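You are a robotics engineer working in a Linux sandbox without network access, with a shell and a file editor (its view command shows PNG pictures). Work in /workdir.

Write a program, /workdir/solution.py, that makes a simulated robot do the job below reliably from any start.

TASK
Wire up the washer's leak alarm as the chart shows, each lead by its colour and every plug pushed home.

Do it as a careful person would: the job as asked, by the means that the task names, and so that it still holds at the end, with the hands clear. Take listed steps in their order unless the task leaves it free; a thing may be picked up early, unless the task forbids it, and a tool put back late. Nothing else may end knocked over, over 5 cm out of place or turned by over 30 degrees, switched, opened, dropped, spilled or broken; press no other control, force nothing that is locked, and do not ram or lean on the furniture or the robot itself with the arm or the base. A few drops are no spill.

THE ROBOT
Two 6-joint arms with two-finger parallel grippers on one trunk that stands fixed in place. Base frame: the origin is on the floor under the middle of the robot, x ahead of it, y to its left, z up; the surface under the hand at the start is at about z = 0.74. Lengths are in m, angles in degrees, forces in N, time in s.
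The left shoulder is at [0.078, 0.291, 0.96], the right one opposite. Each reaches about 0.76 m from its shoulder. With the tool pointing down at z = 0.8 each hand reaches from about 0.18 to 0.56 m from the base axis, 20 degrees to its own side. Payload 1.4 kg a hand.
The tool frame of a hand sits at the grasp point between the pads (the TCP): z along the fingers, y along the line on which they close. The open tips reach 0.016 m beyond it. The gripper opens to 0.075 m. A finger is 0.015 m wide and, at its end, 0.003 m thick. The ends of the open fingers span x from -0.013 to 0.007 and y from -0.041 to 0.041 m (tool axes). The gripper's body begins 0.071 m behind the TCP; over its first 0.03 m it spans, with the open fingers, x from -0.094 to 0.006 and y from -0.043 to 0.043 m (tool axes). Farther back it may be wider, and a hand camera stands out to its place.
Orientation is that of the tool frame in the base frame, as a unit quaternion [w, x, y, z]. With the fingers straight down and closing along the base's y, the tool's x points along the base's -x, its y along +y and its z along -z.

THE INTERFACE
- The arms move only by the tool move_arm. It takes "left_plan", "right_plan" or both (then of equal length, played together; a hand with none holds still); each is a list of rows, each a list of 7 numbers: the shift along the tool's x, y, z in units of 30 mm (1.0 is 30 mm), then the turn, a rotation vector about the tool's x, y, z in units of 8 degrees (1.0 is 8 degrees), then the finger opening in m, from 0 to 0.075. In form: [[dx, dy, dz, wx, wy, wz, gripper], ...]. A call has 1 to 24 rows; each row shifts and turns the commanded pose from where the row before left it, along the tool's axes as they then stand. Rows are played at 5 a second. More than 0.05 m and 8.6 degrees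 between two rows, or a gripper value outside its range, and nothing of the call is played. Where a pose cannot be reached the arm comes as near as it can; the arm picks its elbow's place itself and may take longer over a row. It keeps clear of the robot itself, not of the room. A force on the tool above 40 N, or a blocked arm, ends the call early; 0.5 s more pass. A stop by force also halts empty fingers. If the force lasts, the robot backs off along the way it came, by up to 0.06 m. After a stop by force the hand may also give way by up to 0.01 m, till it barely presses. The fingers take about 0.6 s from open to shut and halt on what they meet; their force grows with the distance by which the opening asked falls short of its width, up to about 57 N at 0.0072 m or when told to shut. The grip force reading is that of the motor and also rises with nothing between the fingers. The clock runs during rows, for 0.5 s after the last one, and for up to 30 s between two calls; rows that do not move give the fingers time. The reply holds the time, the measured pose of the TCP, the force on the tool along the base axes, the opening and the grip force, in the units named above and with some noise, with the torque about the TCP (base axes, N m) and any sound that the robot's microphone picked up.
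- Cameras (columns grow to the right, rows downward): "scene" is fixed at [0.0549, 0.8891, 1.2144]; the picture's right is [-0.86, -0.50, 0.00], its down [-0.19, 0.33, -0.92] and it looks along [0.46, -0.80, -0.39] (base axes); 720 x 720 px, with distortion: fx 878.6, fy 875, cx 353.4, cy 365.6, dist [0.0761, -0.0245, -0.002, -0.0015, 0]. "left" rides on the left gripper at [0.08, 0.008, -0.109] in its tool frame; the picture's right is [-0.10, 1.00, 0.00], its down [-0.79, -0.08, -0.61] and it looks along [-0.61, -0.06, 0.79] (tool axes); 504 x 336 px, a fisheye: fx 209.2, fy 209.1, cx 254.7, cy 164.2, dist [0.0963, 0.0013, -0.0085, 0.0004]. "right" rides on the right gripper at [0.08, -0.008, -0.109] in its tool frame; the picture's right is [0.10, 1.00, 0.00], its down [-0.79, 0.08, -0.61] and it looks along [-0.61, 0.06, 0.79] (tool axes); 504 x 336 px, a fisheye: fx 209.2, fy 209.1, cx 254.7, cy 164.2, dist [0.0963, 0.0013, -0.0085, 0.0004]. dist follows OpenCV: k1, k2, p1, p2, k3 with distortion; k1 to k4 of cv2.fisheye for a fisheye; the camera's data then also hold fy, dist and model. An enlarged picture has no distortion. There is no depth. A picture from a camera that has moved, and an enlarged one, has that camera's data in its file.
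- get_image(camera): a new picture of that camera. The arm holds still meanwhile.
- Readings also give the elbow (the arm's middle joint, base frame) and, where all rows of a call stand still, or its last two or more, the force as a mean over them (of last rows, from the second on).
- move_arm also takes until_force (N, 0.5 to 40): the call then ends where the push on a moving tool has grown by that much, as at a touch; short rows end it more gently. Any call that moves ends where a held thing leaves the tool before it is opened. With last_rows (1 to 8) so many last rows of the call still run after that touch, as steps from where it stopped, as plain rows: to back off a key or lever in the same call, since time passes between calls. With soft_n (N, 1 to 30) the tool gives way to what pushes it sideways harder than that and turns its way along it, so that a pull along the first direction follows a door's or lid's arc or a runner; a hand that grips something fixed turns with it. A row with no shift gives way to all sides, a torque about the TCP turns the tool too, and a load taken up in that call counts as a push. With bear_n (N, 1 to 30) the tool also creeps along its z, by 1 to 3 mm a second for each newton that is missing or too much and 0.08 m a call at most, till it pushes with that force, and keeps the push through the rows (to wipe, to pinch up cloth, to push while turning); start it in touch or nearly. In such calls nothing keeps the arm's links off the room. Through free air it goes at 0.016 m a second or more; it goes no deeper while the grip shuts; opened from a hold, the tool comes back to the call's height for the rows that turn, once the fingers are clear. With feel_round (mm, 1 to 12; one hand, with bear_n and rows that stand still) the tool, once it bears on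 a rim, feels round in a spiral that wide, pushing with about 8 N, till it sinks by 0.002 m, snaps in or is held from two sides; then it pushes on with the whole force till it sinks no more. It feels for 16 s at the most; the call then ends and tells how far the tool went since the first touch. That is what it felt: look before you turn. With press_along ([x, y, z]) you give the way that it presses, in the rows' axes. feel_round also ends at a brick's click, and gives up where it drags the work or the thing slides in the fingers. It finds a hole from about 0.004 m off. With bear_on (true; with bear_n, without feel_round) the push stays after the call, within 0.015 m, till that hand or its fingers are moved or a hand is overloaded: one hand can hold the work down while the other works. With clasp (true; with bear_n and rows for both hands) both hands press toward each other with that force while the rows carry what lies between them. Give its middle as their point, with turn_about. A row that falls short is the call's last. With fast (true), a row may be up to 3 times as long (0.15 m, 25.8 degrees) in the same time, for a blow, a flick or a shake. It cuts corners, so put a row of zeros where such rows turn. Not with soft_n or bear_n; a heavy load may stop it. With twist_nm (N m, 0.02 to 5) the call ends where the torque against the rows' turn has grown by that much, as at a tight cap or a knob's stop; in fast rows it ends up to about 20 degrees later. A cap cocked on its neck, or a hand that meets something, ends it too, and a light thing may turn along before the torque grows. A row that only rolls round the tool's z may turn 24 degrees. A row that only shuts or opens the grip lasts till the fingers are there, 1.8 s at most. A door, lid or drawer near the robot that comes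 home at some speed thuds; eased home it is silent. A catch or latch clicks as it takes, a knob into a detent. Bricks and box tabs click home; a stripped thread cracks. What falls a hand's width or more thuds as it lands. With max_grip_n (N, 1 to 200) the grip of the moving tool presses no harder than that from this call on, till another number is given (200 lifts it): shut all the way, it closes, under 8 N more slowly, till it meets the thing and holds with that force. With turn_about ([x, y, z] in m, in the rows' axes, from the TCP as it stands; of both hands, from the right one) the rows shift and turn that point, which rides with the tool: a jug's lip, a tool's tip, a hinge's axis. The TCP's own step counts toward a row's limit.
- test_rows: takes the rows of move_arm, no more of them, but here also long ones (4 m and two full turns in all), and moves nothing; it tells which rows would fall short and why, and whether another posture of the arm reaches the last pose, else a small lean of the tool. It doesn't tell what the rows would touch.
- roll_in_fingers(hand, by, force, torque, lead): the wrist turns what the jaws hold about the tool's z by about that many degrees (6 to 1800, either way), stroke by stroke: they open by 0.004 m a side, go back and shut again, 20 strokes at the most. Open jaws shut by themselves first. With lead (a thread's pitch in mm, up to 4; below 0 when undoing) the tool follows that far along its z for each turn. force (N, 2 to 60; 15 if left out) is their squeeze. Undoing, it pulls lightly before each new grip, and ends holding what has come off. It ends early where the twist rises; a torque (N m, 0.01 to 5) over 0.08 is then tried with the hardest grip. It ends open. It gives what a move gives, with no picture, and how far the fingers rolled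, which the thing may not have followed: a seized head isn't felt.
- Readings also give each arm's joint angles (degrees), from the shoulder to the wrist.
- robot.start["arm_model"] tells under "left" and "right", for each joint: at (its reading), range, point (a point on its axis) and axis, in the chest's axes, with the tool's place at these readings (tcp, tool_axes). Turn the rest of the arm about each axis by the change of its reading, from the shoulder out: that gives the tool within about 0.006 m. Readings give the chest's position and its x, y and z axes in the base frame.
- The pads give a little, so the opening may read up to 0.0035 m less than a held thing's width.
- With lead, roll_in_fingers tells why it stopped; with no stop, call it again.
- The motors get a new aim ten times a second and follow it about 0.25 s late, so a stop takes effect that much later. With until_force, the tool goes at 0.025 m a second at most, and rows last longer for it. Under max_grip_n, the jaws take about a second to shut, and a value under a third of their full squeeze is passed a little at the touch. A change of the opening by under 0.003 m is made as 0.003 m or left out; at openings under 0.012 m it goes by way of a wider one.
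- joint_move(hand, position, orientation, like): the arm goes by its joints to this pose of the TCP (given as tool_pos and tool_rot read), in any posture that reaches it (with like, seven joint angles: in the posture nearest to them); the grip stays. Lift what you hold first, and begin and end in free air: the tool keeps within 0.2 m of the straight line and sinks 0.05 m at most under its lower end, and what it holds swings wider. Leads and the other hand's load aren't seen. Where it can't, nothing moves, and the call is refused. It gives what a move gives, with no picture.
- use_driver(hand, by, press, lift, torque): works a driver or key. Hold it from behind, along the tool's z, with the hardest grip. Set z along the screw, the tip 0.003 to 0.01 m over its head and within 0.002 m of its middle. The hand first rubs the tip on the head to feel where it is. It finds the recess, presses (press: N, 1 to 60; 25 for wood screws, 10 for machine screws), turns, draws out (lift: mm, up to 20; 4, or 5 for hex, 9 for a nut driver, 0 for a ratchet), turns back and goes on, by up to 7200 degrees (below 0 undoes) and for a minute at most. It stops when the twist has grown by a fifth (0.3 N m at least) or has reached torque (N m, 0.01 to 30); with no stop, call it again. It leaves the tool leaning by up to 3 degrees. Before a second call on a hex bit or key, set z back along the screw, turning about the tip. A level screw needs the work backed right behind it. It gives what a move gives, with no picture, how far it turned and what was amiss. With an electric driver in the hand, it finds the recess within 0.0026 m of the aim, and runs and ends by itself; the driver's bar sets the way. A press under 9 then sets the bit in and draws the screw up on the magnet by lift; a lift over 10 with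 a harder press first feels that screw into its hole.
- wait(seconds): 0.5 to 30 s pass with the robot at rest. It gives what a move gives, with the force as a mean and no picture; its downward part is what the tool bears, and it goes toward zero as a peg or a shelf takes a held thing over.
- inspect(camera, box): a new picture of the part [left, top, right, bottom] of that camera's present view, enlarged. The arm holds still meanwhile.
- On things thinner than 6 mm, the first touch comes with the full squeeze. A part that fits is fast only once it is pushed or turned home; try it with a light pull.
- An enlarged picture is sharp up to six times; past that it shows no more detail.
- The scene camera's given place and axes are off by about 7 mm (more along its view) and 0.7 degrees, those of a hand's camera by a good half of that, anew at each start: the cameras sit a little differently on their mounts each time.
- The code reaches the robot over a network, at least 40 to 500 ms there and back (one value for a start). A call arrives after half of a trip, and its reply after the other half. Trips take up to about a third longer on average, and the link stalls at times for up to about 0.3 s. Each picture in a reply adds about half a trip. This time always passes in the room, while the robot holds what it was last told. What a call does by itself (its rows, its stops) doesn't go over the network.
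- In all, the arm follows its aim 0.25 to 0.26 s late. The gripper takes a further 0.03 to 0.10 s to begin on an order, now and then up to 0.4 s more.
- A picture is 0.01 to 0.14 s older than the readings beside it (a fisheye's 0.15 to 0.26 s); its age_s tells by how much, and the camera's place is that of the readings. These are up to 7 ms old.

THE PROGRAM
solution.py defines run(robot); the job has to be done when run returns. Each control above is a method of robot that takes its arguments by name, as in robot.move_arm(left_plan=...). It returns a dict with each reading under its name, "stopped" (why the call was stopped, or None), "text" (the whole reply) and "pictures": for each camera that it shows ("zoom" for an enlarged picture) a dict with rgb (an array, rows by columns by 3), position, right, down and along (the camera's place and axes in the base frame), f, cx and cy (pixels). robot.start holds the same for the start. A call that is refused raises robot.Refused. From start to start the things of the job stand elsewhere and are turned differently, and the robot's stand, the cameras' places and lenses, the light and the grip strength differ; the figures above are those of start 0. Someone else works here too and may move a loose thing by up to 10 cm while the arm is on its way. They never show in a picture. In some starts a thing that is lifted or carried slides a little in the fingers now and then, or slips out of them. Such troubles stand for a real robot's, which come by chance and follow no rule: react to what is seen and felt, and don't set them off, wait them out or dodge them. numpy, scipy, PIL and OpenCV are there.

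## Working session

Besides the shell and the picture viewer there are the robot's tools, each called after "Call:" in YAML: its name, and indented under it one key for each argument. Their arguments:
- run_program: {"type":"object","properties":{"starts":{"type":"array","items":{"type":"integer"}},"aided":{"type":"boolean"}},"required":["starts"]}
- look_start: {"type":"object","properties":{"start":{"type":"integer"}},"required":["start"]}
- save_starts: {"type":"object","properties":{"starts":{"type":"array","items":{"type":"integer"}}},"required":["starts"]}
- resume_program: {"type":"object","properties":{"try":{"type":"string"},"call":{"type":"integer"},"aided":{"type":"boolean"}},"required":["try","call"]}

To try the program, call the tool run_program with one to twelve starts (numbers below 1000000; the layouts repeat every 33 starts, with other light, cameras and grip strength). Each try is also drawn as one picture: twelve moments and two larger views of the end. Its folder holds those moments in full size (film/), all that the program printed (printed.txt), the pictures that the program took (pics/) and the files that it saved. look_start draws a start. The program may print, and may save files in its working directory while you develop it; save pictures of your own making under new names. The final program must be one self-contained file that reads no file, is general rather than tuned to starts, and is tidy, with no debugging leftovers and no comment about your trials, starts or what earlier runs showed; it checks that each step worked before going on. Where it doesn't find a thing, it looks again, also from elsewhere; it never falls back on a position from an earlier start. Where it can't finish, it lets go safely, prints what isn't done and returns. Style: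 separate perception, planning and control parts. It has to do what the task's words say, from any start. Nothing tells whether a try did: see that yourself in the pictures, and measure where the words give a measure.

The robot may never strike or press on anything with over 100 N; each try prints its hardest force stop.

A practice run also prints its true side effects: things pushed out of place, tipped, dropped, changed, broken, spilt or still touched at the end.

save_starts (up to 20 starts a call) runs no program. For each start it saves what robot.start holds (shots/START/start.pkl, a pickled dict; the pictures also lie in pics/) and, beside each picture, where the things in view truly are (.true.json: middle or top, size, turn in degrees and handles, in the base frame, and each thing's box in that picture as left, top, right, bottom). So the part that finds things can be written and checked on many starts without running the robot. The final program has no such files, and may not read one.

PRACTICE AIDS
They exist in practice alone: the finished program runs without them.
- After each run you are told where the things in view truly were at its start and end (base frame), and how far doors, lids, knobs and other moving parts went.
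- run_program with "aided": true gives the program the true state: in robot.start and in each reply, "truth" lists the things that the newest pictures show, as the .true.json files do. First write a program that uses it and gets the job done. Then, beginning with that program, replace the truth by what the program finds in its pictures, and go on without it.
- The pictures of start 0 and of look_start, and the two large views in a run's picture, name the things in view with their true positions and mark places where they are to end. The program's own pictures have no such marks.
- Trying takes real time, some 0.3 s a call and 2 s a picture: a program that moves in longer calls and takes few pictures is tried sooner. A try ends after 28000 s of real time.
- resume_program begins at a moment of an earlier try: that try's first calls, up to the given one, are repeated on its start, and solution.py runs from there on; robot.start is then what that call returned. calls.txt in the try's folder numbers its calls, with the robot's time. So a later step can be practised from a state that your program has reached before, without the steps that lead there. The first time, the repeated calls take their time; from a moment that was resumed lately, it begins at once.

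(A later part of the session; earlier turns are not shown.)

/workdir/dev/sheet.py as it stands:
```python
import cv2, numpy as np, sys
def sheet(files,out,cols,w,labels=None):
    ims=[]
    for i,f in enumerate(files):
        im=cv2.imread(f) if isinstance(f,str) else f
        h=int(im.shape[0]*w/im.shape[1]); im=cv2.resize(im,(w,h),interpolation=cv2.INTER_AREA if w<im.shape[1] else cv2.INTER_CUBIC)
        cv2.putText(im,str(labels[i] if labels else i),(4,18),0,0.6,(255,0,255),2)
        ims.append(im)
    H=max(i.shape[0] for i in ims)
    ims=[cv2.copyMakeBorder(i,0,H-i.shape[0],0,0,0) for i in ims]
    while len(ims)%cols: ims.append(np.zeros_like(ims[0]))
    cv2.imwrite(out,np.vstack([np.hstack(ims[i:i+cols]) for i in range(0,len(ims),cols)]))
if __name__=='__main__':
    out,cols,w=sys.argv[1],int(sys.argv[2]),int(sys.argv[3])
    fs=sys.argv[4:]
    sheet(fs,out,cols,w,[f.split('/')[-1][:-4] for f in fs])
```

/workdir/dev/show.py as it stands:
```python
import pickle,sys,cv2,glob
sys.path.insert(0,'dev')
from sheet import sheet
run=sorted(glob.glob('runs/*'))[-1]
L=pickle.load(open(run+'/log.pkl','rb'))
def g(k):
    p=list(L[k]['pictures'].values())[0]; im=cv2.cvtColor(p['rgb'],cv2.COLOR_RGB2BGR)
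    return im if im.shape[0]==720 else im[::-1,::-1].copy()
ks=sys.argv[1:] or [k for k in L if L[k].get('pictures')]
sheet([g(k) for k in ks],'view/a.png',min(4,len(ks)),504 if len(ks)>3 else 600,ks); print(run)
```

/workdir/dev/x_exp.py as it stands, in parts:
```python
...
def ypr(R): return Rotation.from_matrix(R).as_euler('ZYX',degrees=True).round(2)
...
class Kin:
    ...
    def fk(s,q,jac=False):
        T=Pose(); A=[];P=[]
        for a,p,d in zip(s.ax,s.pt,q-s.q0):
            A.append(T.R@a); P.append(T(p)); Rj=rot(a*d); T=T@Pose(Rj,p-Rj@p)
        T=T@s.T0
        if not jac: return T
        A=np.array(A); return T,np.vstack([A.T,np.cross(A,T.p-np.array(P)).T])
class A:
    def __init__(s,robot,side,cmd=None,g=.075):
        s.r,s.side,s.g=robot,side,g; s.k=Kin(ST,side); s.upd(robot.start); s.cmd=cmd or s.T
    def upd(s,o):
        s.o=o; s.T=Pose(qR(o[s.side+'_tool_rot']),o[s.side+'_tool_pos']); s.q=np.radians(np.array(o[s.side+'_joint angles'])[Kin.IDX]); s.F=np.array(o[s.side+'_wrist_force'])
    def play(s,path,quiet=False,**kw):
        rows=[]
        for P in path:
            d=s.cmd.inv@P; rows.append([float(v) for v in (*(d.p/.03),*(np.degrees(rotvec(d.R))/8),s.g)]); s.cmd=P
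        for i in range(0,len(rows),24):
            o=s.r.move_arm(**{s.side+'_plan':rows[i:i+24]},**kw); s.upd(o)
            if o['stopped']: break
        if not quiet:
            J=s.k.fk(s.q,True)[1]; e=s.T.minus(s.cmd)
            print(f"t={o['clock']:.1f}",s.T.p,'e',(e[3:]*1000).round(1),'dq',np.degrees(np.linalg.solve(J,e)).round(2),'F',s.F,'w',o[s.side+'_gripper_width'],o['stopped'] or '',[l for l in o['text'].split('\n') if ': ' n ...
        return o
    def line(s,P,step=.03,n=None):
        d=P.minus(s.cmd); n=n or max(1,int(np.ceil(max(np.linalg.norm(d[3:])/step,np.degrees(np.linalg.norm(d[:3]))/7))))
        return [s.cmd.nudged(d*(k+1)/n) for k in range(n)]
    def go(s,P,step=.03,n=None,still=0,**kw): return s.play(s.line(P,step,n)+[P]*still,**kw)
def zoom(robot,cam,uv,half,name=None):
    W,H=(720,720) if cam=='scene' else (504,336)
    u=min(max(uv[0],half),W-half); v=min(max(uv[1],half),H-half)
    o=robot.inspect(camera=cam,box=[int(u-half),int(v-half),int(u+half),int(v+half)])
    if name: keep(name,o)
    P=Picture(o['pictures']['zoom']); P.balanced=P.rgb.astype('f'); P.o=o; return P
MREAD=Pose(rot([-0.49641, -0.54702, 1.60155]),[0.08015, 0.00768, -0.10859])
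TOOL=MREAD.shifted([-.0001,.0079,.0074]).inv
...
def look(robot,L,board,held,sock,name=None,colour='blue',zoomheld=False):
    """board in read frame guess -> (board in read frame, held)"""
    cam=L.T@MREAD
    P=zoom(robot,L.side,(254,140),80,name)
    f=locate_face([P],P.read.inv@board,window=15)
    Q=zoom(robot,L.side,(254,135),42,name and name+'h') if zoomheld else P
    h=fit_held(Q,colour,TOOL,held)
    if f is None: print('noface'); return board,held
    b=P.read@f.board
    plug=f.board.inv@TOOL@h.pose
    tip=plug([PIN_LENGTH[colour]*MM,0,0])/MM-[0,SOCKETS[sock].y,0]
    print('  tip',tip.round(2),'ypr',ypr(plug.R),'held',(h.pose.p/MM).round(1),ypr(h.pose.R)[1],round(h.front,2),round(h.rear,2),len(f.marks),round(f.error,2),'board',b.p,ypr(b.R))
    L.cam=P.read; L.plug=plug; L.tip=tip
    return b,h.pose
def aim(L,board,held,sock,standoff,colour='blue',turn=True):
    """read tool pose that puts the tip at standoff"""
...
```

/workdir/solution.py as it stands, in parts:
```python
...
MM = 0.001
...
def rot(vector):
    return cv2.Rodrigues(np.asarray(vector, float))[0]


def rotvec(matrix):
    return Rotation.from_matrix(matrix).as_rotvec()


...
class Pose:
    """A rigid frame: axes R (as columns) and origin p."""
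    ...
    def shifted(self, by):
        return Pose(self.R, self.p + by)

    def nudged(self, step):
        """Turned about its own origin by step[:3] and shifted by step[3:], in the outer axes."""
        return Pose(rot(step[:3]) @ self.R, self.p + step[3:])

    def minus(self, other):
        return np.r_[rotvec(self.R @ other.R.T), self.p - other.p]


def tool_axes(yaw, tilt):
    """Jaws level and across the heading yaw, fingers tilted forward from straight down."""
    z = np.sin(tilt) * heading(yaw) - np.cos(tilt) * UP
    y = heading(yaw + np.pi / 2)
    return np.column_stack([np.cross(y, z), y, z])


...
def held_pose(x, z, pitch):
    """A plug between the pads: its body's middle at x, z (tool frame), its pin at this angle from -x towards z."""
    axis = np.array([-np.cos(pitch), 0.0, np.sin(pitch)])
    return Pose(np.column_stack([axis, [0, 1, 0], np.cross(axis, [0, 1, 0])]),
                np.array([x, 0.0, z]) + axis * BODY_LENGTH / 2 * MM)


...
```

View /workdir/view/a.png

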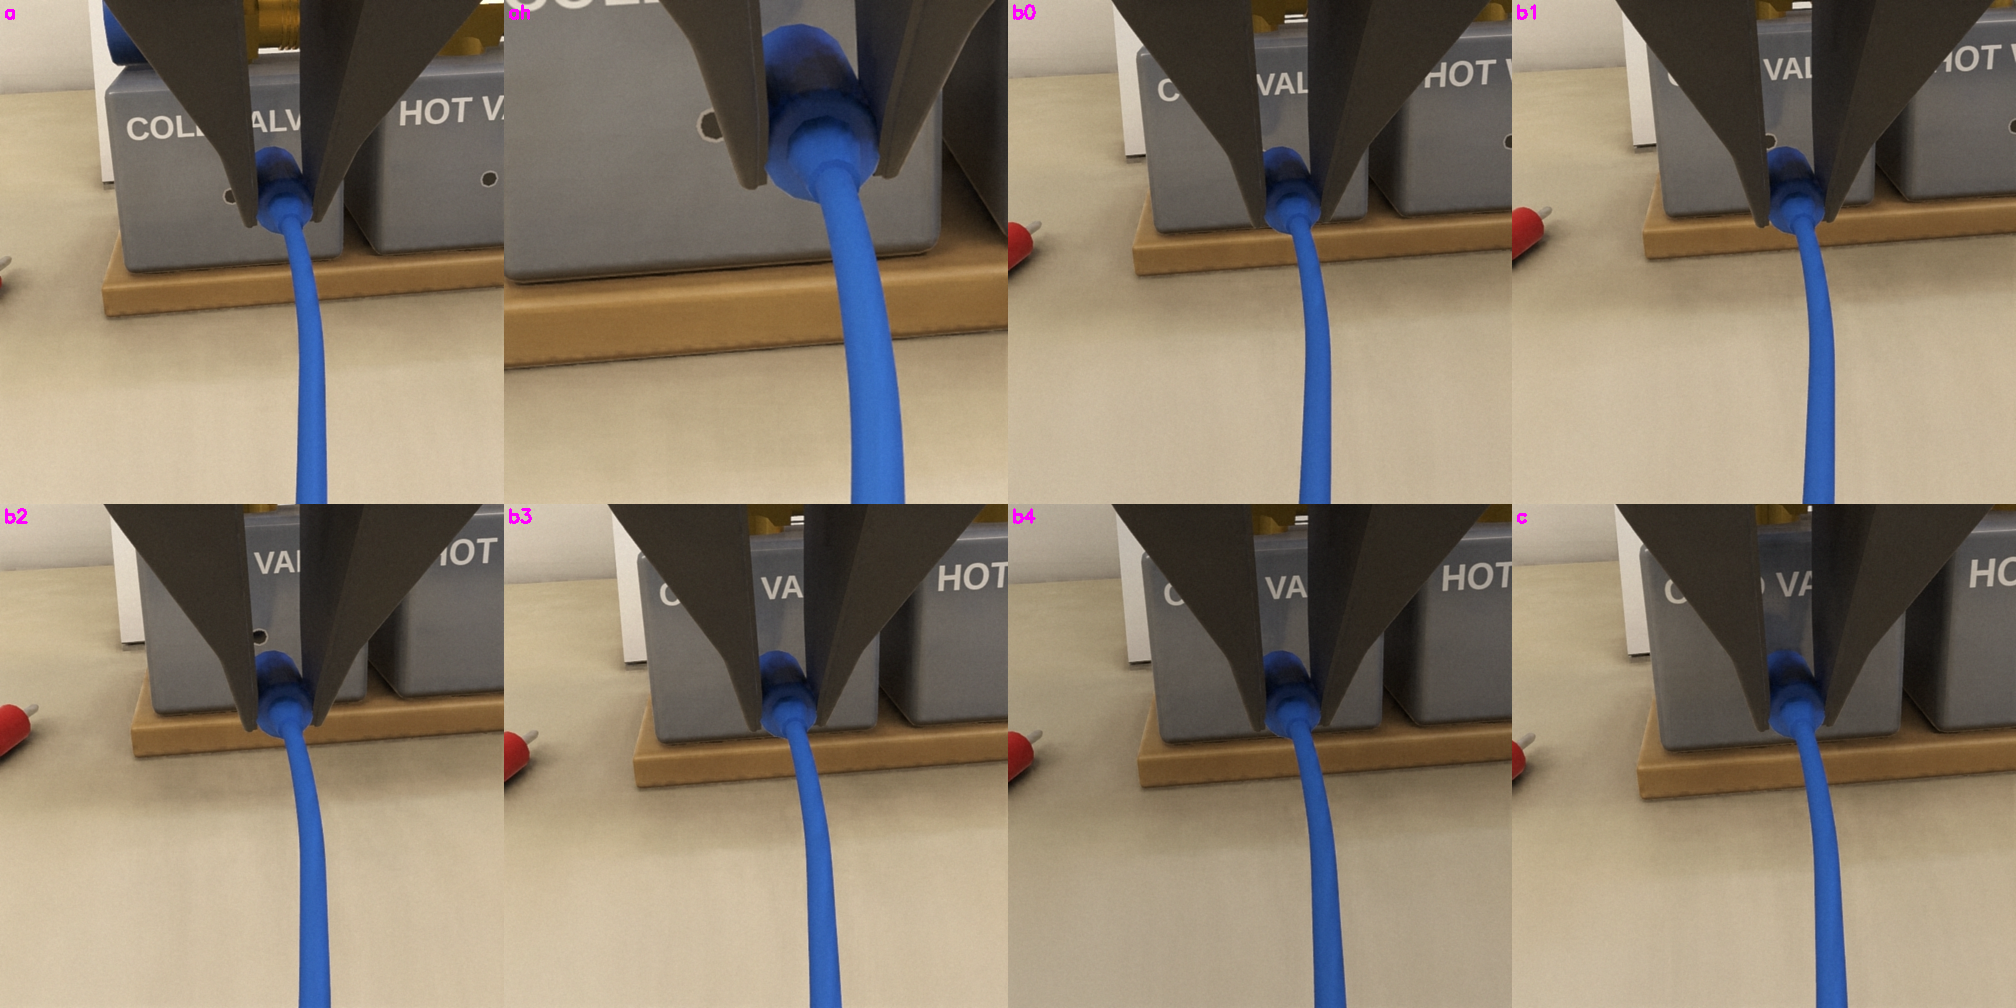

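```bash
cd /workdir; cat runs/009_start0/calls.txt | tail -5; sed -i 's/P=zoom(robot,L.side,(254,140),80,name)/P=zoom(robot,L.side,(254,168),L.half,name)/; s/class A:/class A:\n    half=140/' dev/x_exp.py; sed -i "s/if ': ' not in l\[:40\] and l!=o\['stopped'\]/if ': ' not in l[:40] and l!=o['stopped'] and 'allow a turn' not in l/" dev/x_exp.py
cat src/*.py dev/x_exp.py > solution.py; cat >> solution.py <<'E'
def run(robot):
    L=A(robot,'left',None,0.0)
    L.cmd=L.T.shifted(-np.array([-13.5,.9,4.4])*MM)
    board=Pose(Rotation.from_euler('ZYX',[2.9,3.6,1.1],degrees=True).as_matrix(),[.486,.056,.769])
    held=held_pose(-.0147+.013*np.cos(.593),.0234-.013*np.sin(.593),.593)
    S='cold valve'
    board,held=look(robot,L,board,held,S,'a',zoomheld=True)
    for k in range(7):
        o=L.go(L.cmd.shifted(np.array([1,.04,-.06])*.008),step=.003); print([k for k in o if k not in ('text',) and not k.startswith(('left','right','chest'))],o.get('sound'))
        board,held=look(robot,L,board,held,S,f'c{k}')
        if o['stopped']: break
E
```

```text
19 19.9 s inspect
20 21.2 s move_arm
21 21.5 s inspect
22 24.8 s move_arm
23 25.0 s inspect
```

Call:
resume_program:
  try: "009_start0"
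  call: 22

```text
start 0: the program ran to its end; ended at 39 s after 16 calls; force stops 0; side effects: leak blue lead a is still touched; picture: runs/010_start0/film.png
truly, at the start (base frame, m): blue lead middle [0.24, 0.174, 0.743]; blue plug middle [0.358, 0.201, 0.747], turned -99.0 degrees; blue plug middle [0.343, 0.111, 0.747], turned -99.0 degrees; red lead middle [0.402, 0.45, 0.743]; red plug middle [0.523, 0.459, 0.747], turned -108.0 degrees; red plug middle [0.494, 0.372, 0.747], turned -108.0 degrees; yellow lead middle [0.26, -0.032, 0.744]; yellow plug middle [0.369, 0.02, 0.747], turned -83.0 degrees; yellow plug middle [0.374, -0.065, 0.747], turned -85.0 degrees; green lead middle [0.307, 0.041, 0.743]; green plug middle [0.433, 0.065, 0.747], turned -103.0 degrees; green plug middle [0.398, -0.027, 0.747], turned -96.0 degrees; black lead middle [0.562, -0.363, 0.743]; black plug middle [0.661, -0.297, 0.747], turned -79.0 degrees; black plug middle [0.678, -0.388, 0.747], turned -79.0 degrees
truly, at the end (base frame, m): blue lead middle [0.32, 0.243, 0.75]; blue plug middle [0.468, 0.282, 0.777], turned -89.0 degrees; blue plug middle [0.348, 0.106, 0.747], turned -138.0 degrees; red lead middle [0.402, 0.45, 0.743]; red plug middle [0.523, 0.459, 0.747], turned -108.0 degrees; red plug middle [0.494, 0.372, 0.747], turned -108.0 degrees; yellow lead middle [0.26, -0.032, 0.744]; yellow plug middle [0.369, 0.02, 0.747], turned -83.0 degrees; yellow plug middle [0.374, -0.065, 0.747], turned -85.0 degrees; green lead middle [0.307, 0.041, 0.743]; green plug middle [0.433, 0.065, 0.747], turned -103.0 degrees; green plug middle [0.398, -0.027, 0.747], turned -96.0 degrees; black lead middle [0.562, -0.363, 0.743]; black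 plug middle [0.661, -0.297, 0.747], turned -79.0 degrees; black plug middle [0.678, -0.388, 0.747], turned -79.0 degrees; wiring chart middle [0.721, 0.144, 0.873], turned -84.0 degrees
  tip [10.51 -0.1  -0.71] ypr [-0.08  0.78 -0.61] held [-15.5   0.3  23. ] -32.76 1.0 1.0 11 0.37 board [0.4878 0.0557 0.7709] [2.75 3.79 0.92]
t=27.1 [0.4552 0.2828 0.7796] e [-20.4   0.8   4.3] dq [-0.01 -3.06  3.18  1.76 -0.16 -0.06] F [-8.7  0.6  7.4] w 0.0124  
['stopped', 'clock', 'pictures'] None
  tip [11.15 -0.24 -0.64] ypr [-0.07 -2.69 -0.58] held [-16.3   0.1  21.8] -27.46 1.0 1.0 11 0.44 board [0.4885 0.0561 0.7713] [2.74 3.76 1.03]
t=29.0 [0.4557 0.2829 0.7797] e [-27.9   0.6   4.9] dq [ 0.09 -3.61  3.58  3.32 -0.1   0.06] F [-11.3  -0.1   9.6] w 0.0124  
['stopped', 'clock', 'pictures'] None
  tip [11.54 -0.18 -1.25] ypr [-0.1  -2.1  -0.55] held [-16.8   0.2  21.6] -26.55 1.0 1.0 11 0.38 board [0.4886 0.0562 0.7716] [2.75 3.66 1.09]
t=30.9 [0.4561 0.2833 0.7797] e [-35.5   0.6   5.3] dq [ 0.02 -3.8   3.46  5.51 -0.37  0.07] F [-12.6  -0.8  11.6] w 0.0124  
['stopped', 'clock', 'pictures'] None
  tip [11.7  -0.37 -1.18] ypr [-0.03 -3.38 -0.63] held [-17.4   0.   20.6] -23.32 1.0 1.0 11 0.38 board [0.489  0.0562 0.7721] [2.68 3.61 1.2 ]
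t=32.9 [0.4569 0.2833 0.7797] e [-42.7   0.3   5.8] dq [ 0.1  -3.97  3.5   7.28 -0.31  0.28] F [-14.1  -1.1  13.7] w 0.0124  
['stopped', 'clock', 'pictures'] None
  tip [11.94 -0.27 -0.72] ypr [ 0.02 -5.16 -0.64] held [-18.2   0.1  19.6] -19.82 1.0 1.0 11 0.45 board [0.4893 0.0563 0.7722] [2.64 3.6  1.24]
t=34.8 [0.4574 0.2833 0.7801] e [-50.2   0.    6.7] dq [ 0.17 -4.38  3.93  8.65 -0.4   0.26] F [-15.8  -0.4  15.2] w 0.0124  
['stopped', 'clock', 'pictures'] None
  tip [12.45 -0.4  -1.42] ypr [-0.16 -4.22 -0.71] held [-18.4   0.1  19.4] -19.24 1.0 1.0 10 0.43 board [0.4898 0.0565 0.7726] [2.79 3.46 1.36]
t=36.8 [0.4579 0.2834 0.7806] e [-57.7  -0.2   7.7] dq [ 0.19 -4.48  3.96 10.46 -0.5   0.32] F [-17.    0.2  17.4] w 0.0124  
['stopped', 'clock', 'pictures'] None
  tip [11.76  0.03 -1.82] ypr [ 0.15 -3.8  -0.75] held [-18.7   0.1  19.1] -18.09 1.0 1.0 9 0.28 board [0.4901 0.0563 0.7723] [2.48 3.6  1.45]
t=38.7 [0.4586 0.2836 0.7808] e [-65.   -0.3   8.4] dq [ 0.19 -4.47  3.97 12.17 -0.61  0.45] F [-16.8  -0.4  18.2] w 0.0124  
['stopped', 'clock', 'pictures'] None
  tip [12.04 -0.03 -1.92] ypr [ 0.15 -4.3  -0.86] held [-18.9   0.1  18.5] -15.89 1.0 1.0 9 0.26 board [0.4905 0.0561 0.7728] [2.49 3.61 1.54]
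```

```bash
cd /workdir; cat src/*.py dev/x_exp.py > solution.py; cat >> solution.py <<'E'
def run(robot):
    L=A(robot,'left',None,0.0)
    L.cmd=L.T.shifted(-np.array([-13.5,.9,4.4])*MM)
    zoom(robot,'scene',(300,490),60,'s0')
    L.g=.03; L.go(L.T,still=3)
    zoom(robot,'scene',(300,490),60,'s1')
    zoom(robot,'left',(254,135),60,'h1')
    L.go(L.T.shifted([-.02,0,.05]))
    zoom(robot,'scene',(300,490),60,'s2')
    zoom(robot,'left',(254,100),80,'h2')
E
```

```text
(no output)
```

Call:
resume_program:
  try: "009_start0"
  call: 22

```text
start 0: the program ran to its end; ended at 30 s after 7 calls; force stops 0; side effects: none; picture: runs/011_start0/film.png
truly, at the start (base frame, m): blue lead middle [0.24, 0.174, 0.743]; blue plug middle [0.358, 0.201, 0.747], turned -99.0 degrees; blue plug middle [0.343, 0.111, 0.747], turned -99.0 degrees; red lead middle [0.402, 0.45, 0.743]; red plug middle [0.523, 0.459, 0.747], turned -108.0 degrees; red plug middle [0.494, 0.372, 0.747], turned -108.0 degrees; yellow lead middle [0.26, -0.032, 0.744]; yellow plug middle [0.369, 0.02, 0.747], turned -83.0 degrees; yellow plug middle [0.374, -0.065, 0.747], turned -85.0 degrees; green lead middle [0.307, 0.041, 0.743]; green plug middle [0.433, 0.065, 0.747], turned -103.0 degrees; green plug middle [0.398, -0.027, 0.747], turned -96.0 degrees; black lead middle [0.562, -0.363, 0.743]; black plug middle [0.661, -0.297, 0.747], turned -79.0 degrees; black plug middle [0.678, -0.388, 0.747], turned -79.0 degrees
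truly, at the end (base frame, m): blue lead middle [0.32, 0.243, 0.752]; blue plug middle [0.468, 0.282, 0.778], turned -90.0 degrees; blue plug middle [0.348, 0.106, 0.747], turned -138.0 degrees; red lead middle [0.402, 0.45, 0.743]; red plug middle [0.523, 0.459, 0.747], turned -108.0 degrees; red plug middle [0.494, 0.372, 0.747], turned -108.0 degrees; yellow lead middle [0.26, -0.032, 0.744]; yellow plug middle [0.369, 0.02, 0.747], turned -83.0 degrees; yellow plug middle [0.374, -0.065, 0.747], turned -85.0 degrees; green lead middle [0.307, 0.041, 0.743]; green plug middle [0.433, 0.065, 0.747], turned -103.0 degrees; green plug middle [0.398, -0.027, 0.747], turned -96.0 degrees; black lead middle [0.562, -0.363, 0.743]; black plug middle [0.661, -0.297, 0.747], turned -79.0 degrees; black plug middle [0.678, -0.388, 0.747], turned -79.0 degrees; wiring chart middle [0.721, 0.144, 0.873], turned -84.0 degrees
t=26.7 [0.4492 0.2836 0.7761] e [-4.9  1.  -4.1] dq [-0.18 -0.09  1.52 -1.44 -0.17 -0.02] F [ 1.7 -1.1 -0.8] w 0.0304  
t=28.7 [0.4305 0.2853 0.8242] e [ 1.3  1.7 -1.9] dq [-0.3  -0.43  1.89 -3.25 -0.11 -0.19] F [ 2.8  0.1 -0.7] w 0.0304
```

```bash
cd /workdir; python dev/show.py
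```

```text
runs/011_start0
```

View /workdir/view/a.png

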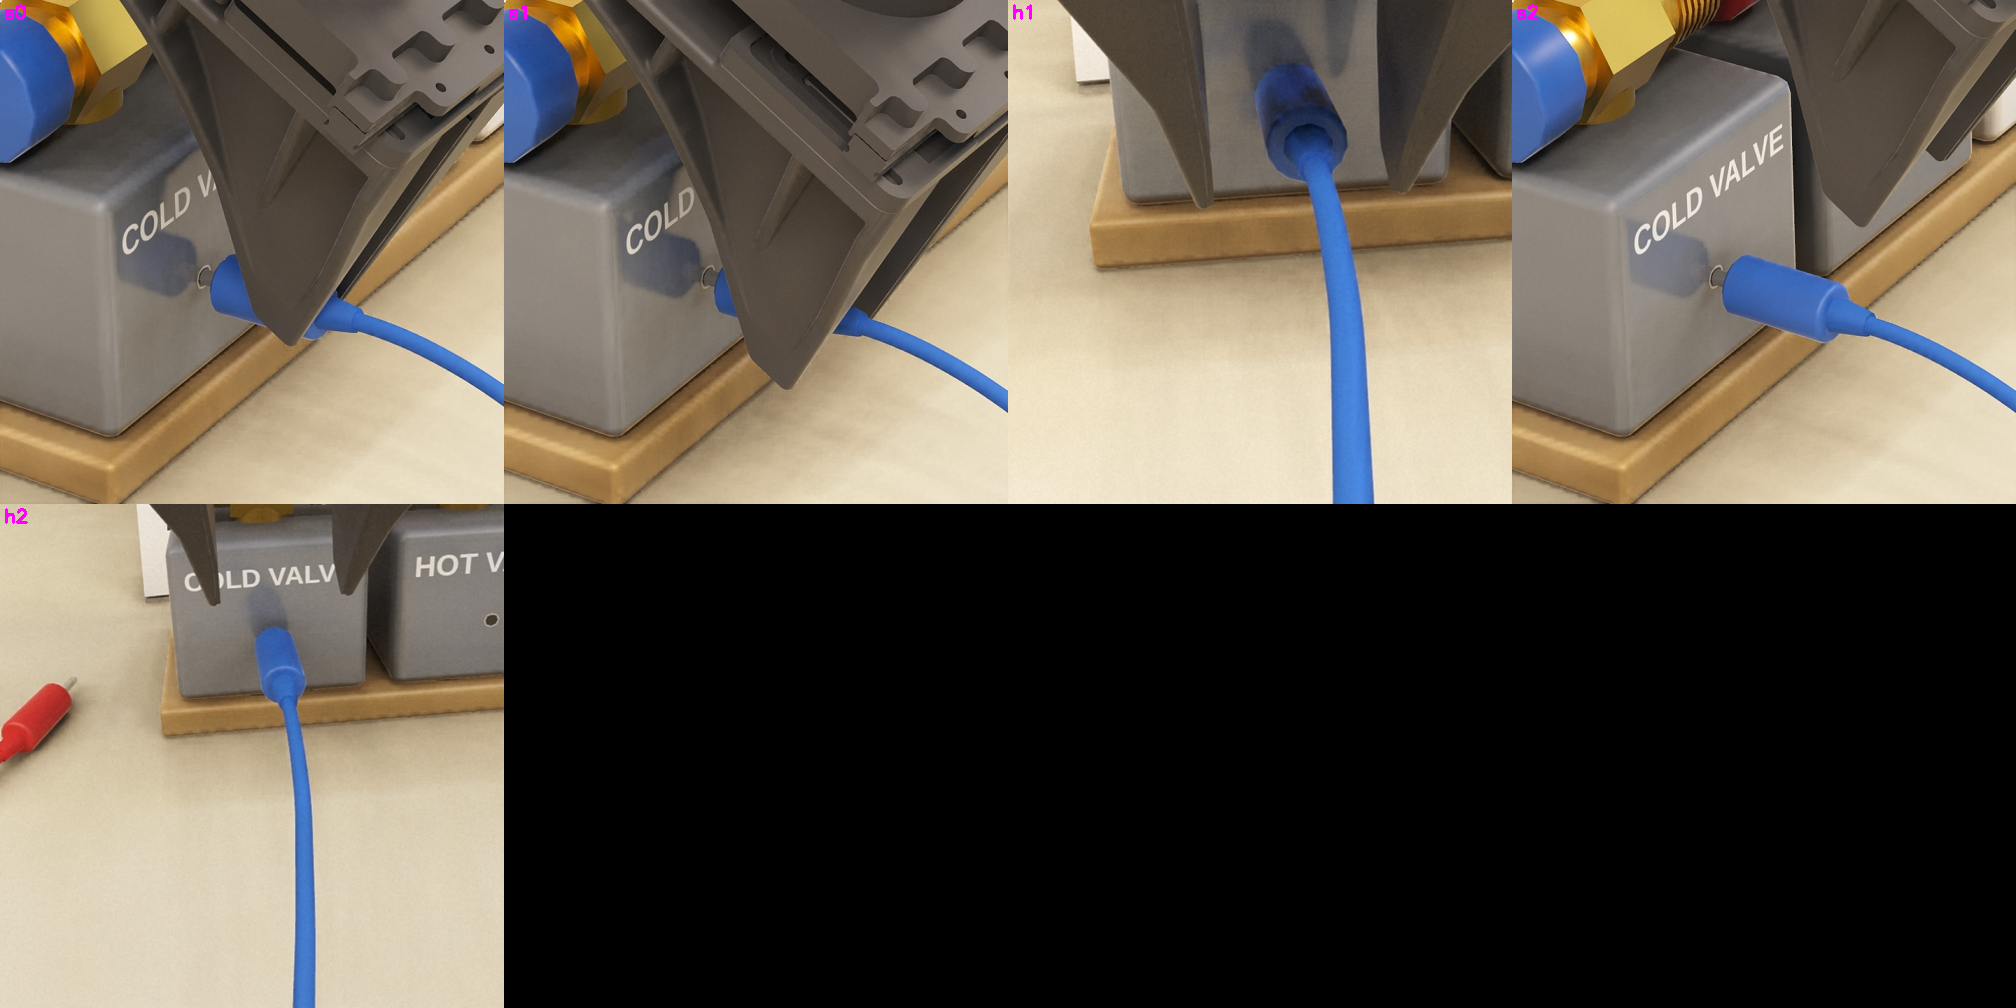

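```bash
cd /workdir; python - <<'E'
s=open('dev/x_exp.py').read()
s=s.replace("'F',s.F,","'F',s.F,'tau',(J.T@np.r_[o[s.side+'_moment'],s.F]).round(2),")
s=s.replace("[l for l in o['text'].split('\\n') if ': ' not in l[:40] and l!=o['stopped'] and 'allow a turn' not in l]","[l for l in o['text'].split('\\n') if not l.startswith(('left','right','chest','clock')) and l!=o['stopped']]")
open('dev/x_exp.py','w').write(s)
E
grep -n "tau" dev/x_exp.py; cat src/*.py dev/x_exp.py > solution.py; cat >> solution.py <<'E'
def run(robot):
    L=A(robot,'left',None,0.0)
    L.cmd=L.T.shifted(-np.array([-13.5,.9,4.4])*MM)
    board=Pose(Rotation.from_euler('ZYX',[2.9,3.6,1.1],degrees=True).as_matrix(),[.486,.056,.769])
    held=held_pose(-.0147+.013*np.cos(.593),.0234-.013*np.sin(.593),.593)
    S='cold valve'
    board,held=look(robot,L,board,held,S,'a',zoomheld=True)
    for k,n in enumerate((15,22,30)):
        o=L.go(L.cmd,still=8,bear_n=n,press_along=[float(v) for v in L.cmd.R.T@board.R[:,0]])
        board,held=look(robot,L,board,held,S,f'c{k}')
        zoom(robot,'scene',(300,490),60,f's{k}')
E
```

```text
38:            print(f"t={o['clock']:.1f}",s.T.p,'e',(e[3:]*1000).round(1),'dq',np.degrees(np.linalg.solve(J,e)).round(2),'F',s.F,'tau',(J.T@np.r_[o[s.side+'_moment'],s.F]).round(2),'w',o[s.side+'_gripper_width'],o['stopped'] or '',[l for l in o['text'].split('\n') if not l.startswith(('left','right','chest','clock')) and l!=o['stopped']] or '')
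```

Call:
resume_program:
  try: "009_start0"
  call: 22

```text
start 0: the program ran to its end; ended at 36 s after 11 calls; force stops 0; side effects: leak blue lead a is still touched; picture: runs/012_start0/film.png
truly, at the start (base frame, m): blue lead middle [0.24, 0.174, 0.743]; blue plug middle [0.358, 0.201, 0.747], turned -99.0 degrees; blue plug middle [0.343, 0.111, 0.747], turned -99.0 degrees; red lead middle [0.402, 0.45, 0.743]; red plug middle [0.523, 0.459, 0.747], turned -108.0 degrees; red plug middle [0.494, 0.372, 0.747], turned -108.0 degrees; yellow lead middle [0.26, -0.032, 0.744]; yellow plug middle [0.369, 0.02, 0.747], turned -83.0 degrees; yellow plug middle [0.374, -0.065, 0.747], turned -85.0 degrees; green lead middle [0.307, 0.041, 0.743]; green plug middle [0.433, 0.065, 0.747], turned -103.0 degrees; green plug middle [0.398, -0.027, 0.747], turned -96.0 degrees; black lead middle [0.562, -0.363, 0.743]; black plug middle [0.661, -0.297, 0.747], turned -79.0 degrees; black plug middle [0.678, -0.388, 0.747], turned -79.0 degrees
truly, at the end (base frame, m): blue lead middle [0.319, 0.244, 0.752]; blue plug middle [0.465, 0.282, 0.778], turned -90.0 degrees; blue plug middle [0.348, 0.106, 0.747], turned -138.0 degrees; red lead middle [0.402, 0.45, 0.743]; red plug middle [0.523, 0.459, 0.747], turned -108.0 degrees; red plug middle [0.494, 0.372, 0.747], turned -108.0 degrees; yellow lead middle [0.26, -0.032, 0.744]; yellow plug middle [0.369, 0.02, 0.747], turned -83.0 degrees; yellow plug middle [0.374, -0.065, 0.747], turned -85.0 degrees; green lead middle [0.307, 0.041, 0.743]; green plug middle [0.433, 0.065, 0.747], turned -103.0 degrees; green plug middle [0.398, -0.027, 0.747], turned -96.0 degrees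; black lead middle [0.562, -0.363, 0.743]; black plug middle [0.661, -0.297, 0.747], turned -79.0 degrees; black plug middle [0.678, -0.388, 0.747], turned -79.0 degrees; wiring chart middle [0.721, 0.144, 0.873], turned -84.0 degrees
  tip [10.51 -0.09 -0.71] ypr [-0.08  0.8  -0.61] held [-15.5   0.3  23. ] -32.78 1.0 1.0 11 0.38 board [0.4878 0.0557 0.7709] [2.75 3.79 0.91]
t=28.2 [0.4564 0.2828 0.7797] e [-11.2   1.1   3.9] dq [-0.16  0.49 -3.5   8.29 -0.2  -0.01] F [-12.4   0.5  11.8] tau [-0.01 -2.5   1.91  2.04  0.06 -0.03] w 0.0124  
  tip [11.54 -0.26 -1.09] ypr [ 0.06 -3.46 -0.47] held [-17.4   0.1  20.4] -23.14 1.0 1.0 11 0.44 board [0.4888 0.056  0.772 ] [2.64 3.62 1.15]
t=31.8 [0.4586 0.2835 0.7809] e [-9.   1.8  5.1] dq [ -0.47   5.65 -12.84  18.84  -0.7   -0.18] F [-17.6  -0.9  18.5] tau [ 0.64 -4.12  2.48  3.54 -0.2   0.01] w 0.0124  
  tip [11.8  -0.09 -1.68] ypr [ 0.17 -4.4  -0.73] held [-18.8   0.   18.2] -15.74 1.0 1.0 9 0.29 board [0.4903 0.056  0.7728] [2.5  3.56 1.5 ]
t=35.3 [0.4582 0.2833 0.7852] e [-9.4  1.6  9.4] dq [ -0.55  12.62 -24.62  31.14  -1.02  -0.34] F [-26.1  -0.3  23.1] tau [ 0.44 -5.77  3.42  4.94  0.02  0.07] w 0.0126  
  tip [ 8.84  0.02 -2.45] ypr [ 0.22 -0.4  -0.72] held [-19.3   0.1  17.2] -12.22 1.0 1.0 9 0.29 board [0.4919 0.0563 0.7737] [2.29 3.47 1.86]
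```

```bash
cd /workdir; python - <<'E'
s=open('dev/x_exp.py').read()
s=s.replace("class A:","""    def ik(s,T,q):
        for _ in range(30):
            P,J=s.fk(q,True); e=T.minus(P); q=q+np.linalg.solve(J,e*min(1,.2/max(np.linalg.norm(e),1e-9)))
            if np.linalg.norm(e)<1e-6: break
        return q
class A:""")
s=s.replace("np.degrees(np.linalg.solve(J,e)).round(2)","np.degrees(s.q-s.k.ik(s.cmd,s.q)).round(1)")
s=s.replace("s.T.p,'e',(e[3:]*1000).round(1)","s.T.p,ypr(s.T.R@tool_axes(0,0).T)")
open('dev/x_exp.py','w').write(s)
E
cat src/*.py dev/x_exp.py > solution.py; cat >> solution.py <<'E'
def run(robot):
    L=A(robot,'left',Pose(tool_axes(np.radians(2),np.radians(30)),[.44,.27,.79]),0.0)
    board=Pose(Rotation.from_euler('ZYX',[2.9,3.6,1.1],degrees=True).as_matrix(),[.486,.056,.769])
    held=held_pose(-.0147+.013*np.cos(.593),.0234-.013*np.sin(.593),.593)
    S='cold valve'
    board,held=look(robot,L,board,held,S,'a',zoomheld=True)
    for k,so in enumerate((12,12,5,5,5)):
        T=aim(L,board,held,S,so,turn=k<2)
        L.go(L.cmd.nudged(T.minus(L.T)),quiet=k<4)
    o=L.go(L.cmd.shifted(board.R[:,0]*.02),step=.005)
    board,held=look(robot,L,board,held,S,'c')
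    print('cmd',rotvec(L.cmd.R).tolist(),L.cmd.p.tolist())
    K=np.array([70,70,70,15,15,15.])
    q=L.q; J=L.k.fk(q,True)[1]; ax=board.R[:,0]
    lever=(L.T@MREAD@TOOL@held).p-L.T.p
    for F in (8,14,20,26,32,38):
        w=np.r_[np.cross(lever,ax),ax]*F
        o=L.go(L.k.fk(q+J.T@w/K),n=4)
        board,held=look(robot,L,board,held,S,f'c{F}')
        zoom(robot,'scene',(300,490),60,f's{F}')
        if o['stopped'] or L.tip[0]>13.3: break
E
```

```text
(no output)
```

Call:
resume_program:
  try: "007_start0"
  call: 9

```text
start 0: the program ran to its end; ended at 30 s after 18 calls; force stops 0; side effects: leak blue lead a is still touched; picture: runs/013_start0/film.png
truly, at the start (base frame, m): blue lead middle [0.24, 0.174, 0.743]; blue plug middle [0.358, 0.201, 0.747], turned -99.0 degrees; blue plug middle [0.343, 0.111, 0.747], turned -99.0 degrees; red lead middle [0.402, 0.45, 0.743]; red plug middle [0.523, 0.459, 0.747], turned -108.0 degrees; red plug middle [0.494, 0.372, 0.747], turned -108.0 degrees; yellow lead middle [0.26, -0.032, 0.744]; yellow plug middle [0.369, 0.02, 0.747], turned -83.0 degrees; yellow plug middle [0.374, -0.065, 0.747], turned -85.0 degrees; green lead middle [0.307, 0.041, 0.743]; green plug middle [0.433, 0.065, 0.747], turned -103.0 degrees; green plug middle [0.398, -0.027, 0.747], turned -96.0 degrees; black lead middle [0.562, -0.363, 0.743]; black plug middle [0.661, -0.297, 0.747], turned -79.0 degrees; black plug middle [0.678, -0.388, 0.747], turned -79.0 degrees
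truly, at the end (base frame, m): blue lead middle [0.319, 0.243, 0.755]; blue plug middle [0.467, 0.282, 0.78], turned -91.0 degrees; blue plug middle [0.348, 0.105, 0.747], turned -138.0 degrees; red lead middle [0.402, 0.45, 0.743]; red plug middle [0.523, 0.459, 0.747], turned -108.0 degrees; red plug middle [0.494, 0.372, 0.747], turned -108.0 degrees; yellow lead middle [0.26, -0.032, 0.744]; yellow plug middle [0.369, 0.02, 0.747], turned -83.0 degrees; yellow plug middle [0.374, -0.065, 0.747], turned -85.0 degrees; green lead middle [0.307, 0.041, 0.743]; green plug middle [0.433, 0.065, 0.747], turned -103.0 degrees; green plug middle [0.398, -0.027, 0.747], turned -96.0 degrees; black lead middle [0.562, -0.363, 0.743]; black plug middle [0.661, -0.297, 0.747], turned -79.0 degrees; black plug middle [0.678, -0.388, 0.747], turned -79.0 degrees; wiring chart middle [0.721, 0.144, 0.873], turned -84.0 degrees
  tip [-4.46 -9.9  13.57] ypr [-0.37 -1.33 -0.93] held [-15.3   0.3  23.1] -33.44 1.0 1.0 18 0.52 board [0.4856 0.056  0.7696] [2.74 4.05 1.02]
t=19.1 [0.4375 0.2821 0.7821] [  2.69 -29.44   0.12] dq [-0.2 -1.   0.4  0.1  0.3  0.1] F [0.  0.4 0.2] tau [-0.17 -0.1  -0.07 -0.04  0.1  -0.01] w 0.0124  
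t=20.9 [0.4497 0.2828 0.7806] [  2.56 -28.38   0.18] dq [-0.1 -1.7  1.4  0.9  0.3  0.2] F [-4.8 -0.8  2.8] tau [ 0.34 -0.31  1.15  0.77 -0.12  0.07] w 0.0124  
  tip [ 6.34 -0.12 -0.84] ypr [ 0.06  0.39 -0.6 ] held [-15.1   0.1  23.3] -32.87 1.0 1.0 13 0.4 board [0.4871 0.0557 0.7709] [2.6  3.94 0.88]
cmd [-0.05258278778120302, 2.6364674017838046, 0.013783112217565221] [0.457974048162783, 0.2811244145872785, 0.7764906267135526]
t=23.0 [0.4519 0.2834 0.7815] [  3.01 -28.85  -0.18] dq [ 0.1  1.   2.6  6.7 -0.9 -0.1] F [-2.4 -1.7 -3.7] tau [ 0.79  2.02  2.12  1.05 -0.37 -0.  ] w 0.0124  
  tip [ 6.68 -0.15 -0.46] ypr [ 0.06 -0.26 -1.14] held [-15.2   0.1  23.3] -32.2 1.0 1.0 13 0.42 board [0.4897 0.0569 0.771 ] [2.82 3.56 1.04]
t=25.7 [0.4532 0.2838 0.782 ] [  3.13 -29.07  -0.22] dq [ 0.2  1.9  4.4 11.9 -1.3 -0.2] F [-7.7 -0.4 -7.1] tau [ 0.34  4.31  5.25  2.62 -0.2  -0.05] w 0.0124  
  tip [ 6.91 -0.08 -0.34] ypr [ 0.13 -0.23 -1.19] held [-15.1   0.2  23.5] -32.18 1.0 1.0 13 0.41 board [0.4915 0.0573 0.7715] [2.87 3.28 1.04]
t=28.8 [0.4525 0.2825 0.7835] [  3.06 -28.23  -0.41] dq [ 0.5  2.6  5.5 18.8 -2.  -0.3] F [ 1.3 -1.2 -3.1] tau [ 0.41  0.99  0.29 -0.01 -0.15  0.07] w 0.0124 stopped in row 4 (left hand): the arm was blocked; the commanded pose is now the measured one ['stops so far: 1']
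  tip [ 7.29 -0.47 -0.35] ypr [ 0.35 -3.81 -1.28] held [-12.1  -0.2  25. ] -28.35 1.0 1.0 12 0.36 board [0.4874 0.0559 0.7708] [2.64 3.83 0.97]
```

```bash
cd /workdir; cat runs/013_start0/calls.txt | sed -n 14,22p; python - <<'E'
s=open('dev/x_exp.py').read()
s=s.replace("ypr(s.T.R@tool_axes(0,0).T)","ypr(s.T.R@tool_axes(0,0).T).round(1),'err',round(np.linalg.norm(e[3:])*1000),round(np.degrees(np.linalg.norm(e[:3])))")
s=s.replace("'board',b.p,ypr(b.R))",")").replace("round(h.front,2),round(h.rear,2),len(f.marks),round(f.error,2),","")
open('dev/x_exp.py','w').write(s)
E
cat src/*.py dev/x_exp.py > solution.py; cat >> solution.py <<'E'
def run(robot):
    L=A(robot,'left',Pose(rot([-0.05258278778120302, 2.6364674017838046, 0.013783112217565221]),[0.457974048162783, 0.2811244145872785, 0.7764906267135526]),0.0)
    board=Pose(Rotation.from_euler('ZYX',[2.7,3.8,1.0],degrees=True).as_matrix(),[.487,.056,.771])
    held=held_pose(-.0147+.013*np.cos(.593),.0234-.013*np.sin(.593),.593)
    S='cold valve'
    K=np.array([80,80,80,10,10,10.])
    q=L.q; J=L.k.fk(q,True)[1]; ax=board.R[:,0]; print(J)
    lever=(L.T@MREAD@TOOL@held).p-L.T.p
    for F in (8,11,13,15,17,19,21,23,26):
        w=np.r_[np.cross(lever,ax),ax]*F
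        o=L.go(L.k.fk(q+J.T@w/K+np.radians([0,1,-.7,0,0,0])),n=4)
        board,held=look(robot,L,board,held,S,f'c{F}')
        if o['stopped'] or L.tip[0]>13.3: break
    zoom(robot,'scene',(300,490),60,f's{F}')
E
```

```text
14 17.2 s move_arm
15 18.1 s move_arm
16 19.1 s move_arm
17 20.9 s move_arm
18 21.2 s inspect
19 23.0 s move_arm
20 23.3 s inspect
21 23.9 s inspect
22 25.7 s move_arm
```

Call:
resume_program:
  try: "013_start0"
  call: 17

```text
start 0: the program ran to its end; ended at 29 s after 7 calls; force stops 0; side effects: leak blue lead a is still touched; picture: runs/014_start0/film.png
truly, at the start (base frame, m): blue lead middle [0.24, 0.174, 0.743]; blue plug middle [0.358, 0.201, 0.747], turned -99.0 degrees; blue plug middle [0.343, 0.111, 0.747], turned -99.0 degrees; red lead middle [0.402, 0.45, 0.743]; red plug middle [0.523, 0.459, 0.747], turned -108.0 degrees; red plug middle [0.494, 0.372, 0.747], turned -108.0 degrees; yellow lead middle [0.26, -0.032, 0.744]; yellow plug middle [0.369, 0.02, 0.747], turned -83.0 degrees; yellow plug middle [0.374, -0.065, 0.747], turned -85.0 degrees; green lead middle [0.307, 0.041, 0.743]; green plug middle [0.433, 0.065, 0.747], turned -103.0 degrees; green plug middle [0.398, -0.027, 0.747], turned -96.0 degrees; black lead middle [0.562, -0.363, 0.743]; black plug middle [0.661, -0.297, 0.747], turned -79.0 degrees; black plug middle [0.678, -0.388, 0.747], turned -79.0 degrees
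truly, at the end (base frame, m): blue lead middle [0.32, 0.243, 0.753]; blue plug middle [0.468, 0.282, 0.778], turned -90.0 degrees; blue plug middle [0.348, 0.106, 0.747], turned -138.0 degrees; red lead middle [0.402, 0.45, 0.743]; red plug middle [0.523, 0.459, 0.747], turned -108.0 degrees; red plug middle [0.494, 0.372, 0.747], turned -108.0 degrees; yellow lead middle [0.26, -0.032, 0.744]; yellow plug middle [0.369, 0.02, 0.747], turned -83.0 degrees; yellow plug middle [0.374, -0.065, 0.747], turned -85.0 degrees; green lead middle [0.307, 0.041, 0.743]; green plug middle [0.433, 0.065, 0.747], turned -103.0 degrees; green plug middle [0.398, -0.027, 0.747], turned -96.0 degrees; black lead middle [0.562, -0.363, 0.743]; black plug middle [0.661, -0.297, 0.747], turned -79.0 degrees; black plug middle [0.678, -0.388, 0.747], turned -79.0 degrees; wiring chart middle [0.721, 0.144, 0.873], turned -84.0 degrees
[[ 0.      0.0558  0.0558  0.0558  0.8792 -0.4755]
 [ 0.      0.9984  0.9984  0.9984 -0.0492 -0.0258]
 [-1.      0.     -0.     -0.      0.474   0.8793]
 [-0.0169 -0.1789 -0.4136 -0.232   0.007   0.002 ]
 [-0.39    0.01    0.0231  0.013   0.1662 -0.044 ]
 [-0.     -0.3703 -0.2501 -0.0753  0.0043 -0.0002]]
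t=22.5 [0.4554 0.2835 0.7809] [  2.8 -29.4  -0. ] err 65 13 dq [ 0.   0.3  2.7  9.5 -1.  -0.2] F [-5.6 -2.4 -2.6] tau [ 1.12  2.19  3.16  1.71 -0.51  0.03] w 0.0124  
  tip [ 9.83 -0.24 -0.99] ypr [-0.05  1.36 -1.  ] held [-15.    0.1  23.3] -34.15
t=24.6 [0.4574 0.2838 0.7811] [  3.1 -29.8  -0.1] err 90 17 dq [ 0.1  0.9  3.6 13.  -1.3 -0.2] F [-9.  -0.3 -2.3] tau [ 0.29  2.7   4.51  2.47 -0.18 -0.01] w 0.0124  
  tip [ 9.51 -0.06  3.51] ypr [  0.32 -12.98  -1.11] held [-14.7   0.2  21.8] -20.17
t=27.2 [0.454  0.2825 0.7804] [  3.  -28.8  -0.3] err 111 22 dq [ 0.3  1.   3.8 16.8 -1.7 -0.2] F [ 1.2 -1.1 -1.2] tau [ 0.43  0.31 -0.13 -0.11 -0.18  0.03] w 0.0124 stopped in row 4 (left hand): the arm was blocked; the commanded pose is now the measured one ['stops so far: 1']
  tip [ 9.19 -0.07  4.18] ypr [  0.44 -14.79  -1.18] held [-14.7   0.2  21.6] -17.95
```

```bash
cd /workdir; cat src/*.py dev/x_exp.py > solution.py; cat >> solution.py <<'E'
def run(robot):
    L=A(robot,'left',Pose(rot([-0.05258278778120302, 2.6364674017838046, 0.013783112217565221]),[0.457974048162783, 0.2811244145872785, 0.7764906267135526]),0.0)
    board=Pose(Rotation.from_euler('ZYX',[2.7,3.8,1.0],degrees=True).as_matrix(),[.487,.056,.771])
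    held=held_pose(-.0147+.013*np.cos(.593),.0234-.013*np.sin(.593),.593)
    S='cold valve'
    K=np.array([80,80,80,10,10,10.])
    q=L.q; J=L.k.fk(q,True)[1]; ax=board.R[:,0]
    lever=(L.T@MREAD@TOOL@held).p-L.T.p
    for F in (10,13,16,19,22,25,28):
        w=np.r_[np.cross(lever,ax),ax]*F
        o=L.go(L.k.fk(q+J.T@w/K+np.radians([0,1,-.7,0,0,0])),n=3,bear_n=F-3,press_along=[float(v) for v in L.cmd.R.T@ax])
        look(robot,L,board,held,S,f'c{F}')
        zoom(robot,'scene',(300,490),60,f's{F}')
        if o['stopped'] or L.tip[0]>13.3: break
E
```

```text
(no output)
```

Call:
resume_program:
  try: "013_start0"
  call: 17

```text
start 0: the program ran to its end; ended at 29 s after 9 calls; force stops 0; side effects: leak blue lead a is still touched; picture: runs/015_start0/film.png
truly, at the start (base frame, m): blue lead middle [0.24, 0.174, 0.743]; blue plug middle [0.358, 0.201, 0.747], turned -99.0 degrees; blue plug middle [0.343, 0.111, 0.747], turned -99.0 degrees; red lead middle [0.402, 0.45, 0.743]; red plug middle [0.523, 0.459, 0.747], turned -108.0 degrees; red plug middle [0.494, 0.372, 0.747], turned -108.0 degrees; yellow lead middle [0.26, -0.032, 0.744]; yellow plug middle [0.369, 0.02, 0.747], turned -83.0 degrees; yellow plug middle [0.374, -0.065, 0.747], turned -85.0 degrees; green lead middle [0.307, 0.041, 0.743]; green plug middle [0.433, 0.065, 0.747], turned -103.0 degrees; green plug middle [0.398, -0.027, 0.747], turned -96.0 degrees; black lead middle [0.562, -0.363, 0.743]; black plug middle [0.661, -0.297, 0.747], turned -79.0 degrees; black plug middle [0.678, -0.388, 0.747], turned -79.0 degrees
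truly, at the end (base frame, m): blue lead middle [0.324, 0.245, 0.752]; blue plug middle [0.474, 0.282, 0.778], turned -90.0 degrees; blue plug middle [0.348, 0.105, 0.747], turned -139.0 degrees; red lead middle [0.402, 0.45, 0.743]; red plug middle [0.523, 0.459, 0.747], turned -108.0 degrees; red plug middle [0.494, 0.372, 0.747], turned -108.0 degrees; yellow lead middle [0.26, -0.032, 0.744]; yellow plug middle [0.369, 0.02, 0.747], turned -83.0 degrees; yellow plug middle [0.374, -0.065, 0.747], turned -85.0 degrees; green lead middle [0.307, 0.041, 0.743]; green plug middle [0.433, 0.065, 0.747], turned -103.0 degrees; green plug middle [0.398, -0.027, 0.747], turned -96.0 degrees; black lead middle [0.562, -0.363, 0.743]; black plug middle [0.661, -0.297, 0.747], turned -79.0 degrees; black plug middle [0.678, -0.388, 0.747], turned -79.0 degrees; wiring chart middle [0.721, 0.144, 0.873], turned -84.0 degrees
t=22.3 [0.4577 0.2836 0.7806] [  2.8 -29.7   0.2] err 81 16 dq [ 0.2  0.8  3.  11.9 -0.9 -0.3] F [-11.3  -1.4  -1.1] tau [ 0.74  2.52  5.01  2.77 -0.32  0.04] w 0.0124  
  tip [11.45 -0.28 -0.84] ypr [-0.01  0.8  -0.77] held [-15.    0.   23.2] -33.93
t=24.6 [0.4594 0.2839 0.7812] [  3.1 -29.9   0. ] err 106 21 dq [ 0.2  1.3  3.6 15.8 -1.4 -0.3] F [-15.1  -0.6  -1.6] tau [ 0.53  3.42  6.73  3.71 -0.28 -0.03] w 0.0124  
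  tip [12.1  -0.3  -0.91] ypr [ 0.07  1.05 -1.03] held [-15.    0.   23.3] -34.09
t=27.4 [0.4595 0.2825 0.7803] [  3.  -29.   -0.2] err 133 27 dq [ 0.3  2.1  3.4 21.1 -2.1 -0.4] F [ 2.  -1.1 -3.2] tau [ 0.43  1.04  0.16 -0.04 -0.19  0.03] w 0.0124 stopped in row 3 (left hand): the arm was blocked; the commanded pose is now the measured one ['heard: snap', 'stops so far: 1']
  tip [15.71 -0.22 -0.68] ypr [ 0.26  0.85 -1.01] held [-15.    0.   23.2] -33.58
```

```bash
cd /workdir; cat src/*.py dev/x_exp.py > solution.py; cat >> solution.py <<'E'
def run(robot):
    L=A(robot,'left',Pose(rot([-0.05258278778120302, 2.6364674017838046, 0.013783112217565221]),[0.457974048162783, 0.2811244145872785, 0.7764906267135526]),0.0)
    board=Pose(Rotation.from_euler('ZYX',[2.7,3.8,1.0],degrees=True).as_matrix(),[.487,.056,.771])
    held=held_pose(-.0147+.013*np.cos(.593),.0234-.013*np.sin(.593),.593)
    S='cold valve'
    K=np.array([80,80,80,10,10,10.])
    q=L.q; J=L.k.fk(q,True)[1]; ax=board.R[:,0]
    lever=(L.T@MREAD@TOOL@held).p-L.T.p
    w=np.r_[np.cross(lever,ax),ax]
    at=lambda F:L.k.fk(q+J.T@w*F/K+np.radians([0,1,-.7,0,0,0]))
    for top in (16,22,28):
        Fs=list(np.linspace(2,top,12))+[top]*3+list(np.linspace(top,2,9))
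        if top>16: Fs[0]=2
        o=L.play([at(F) for F in Fs]); 
        if o['stopped']: L.cmd=L.T
        look(robot,L,board,held,S,f'c{top}')
E
```

```text
(no output)
```

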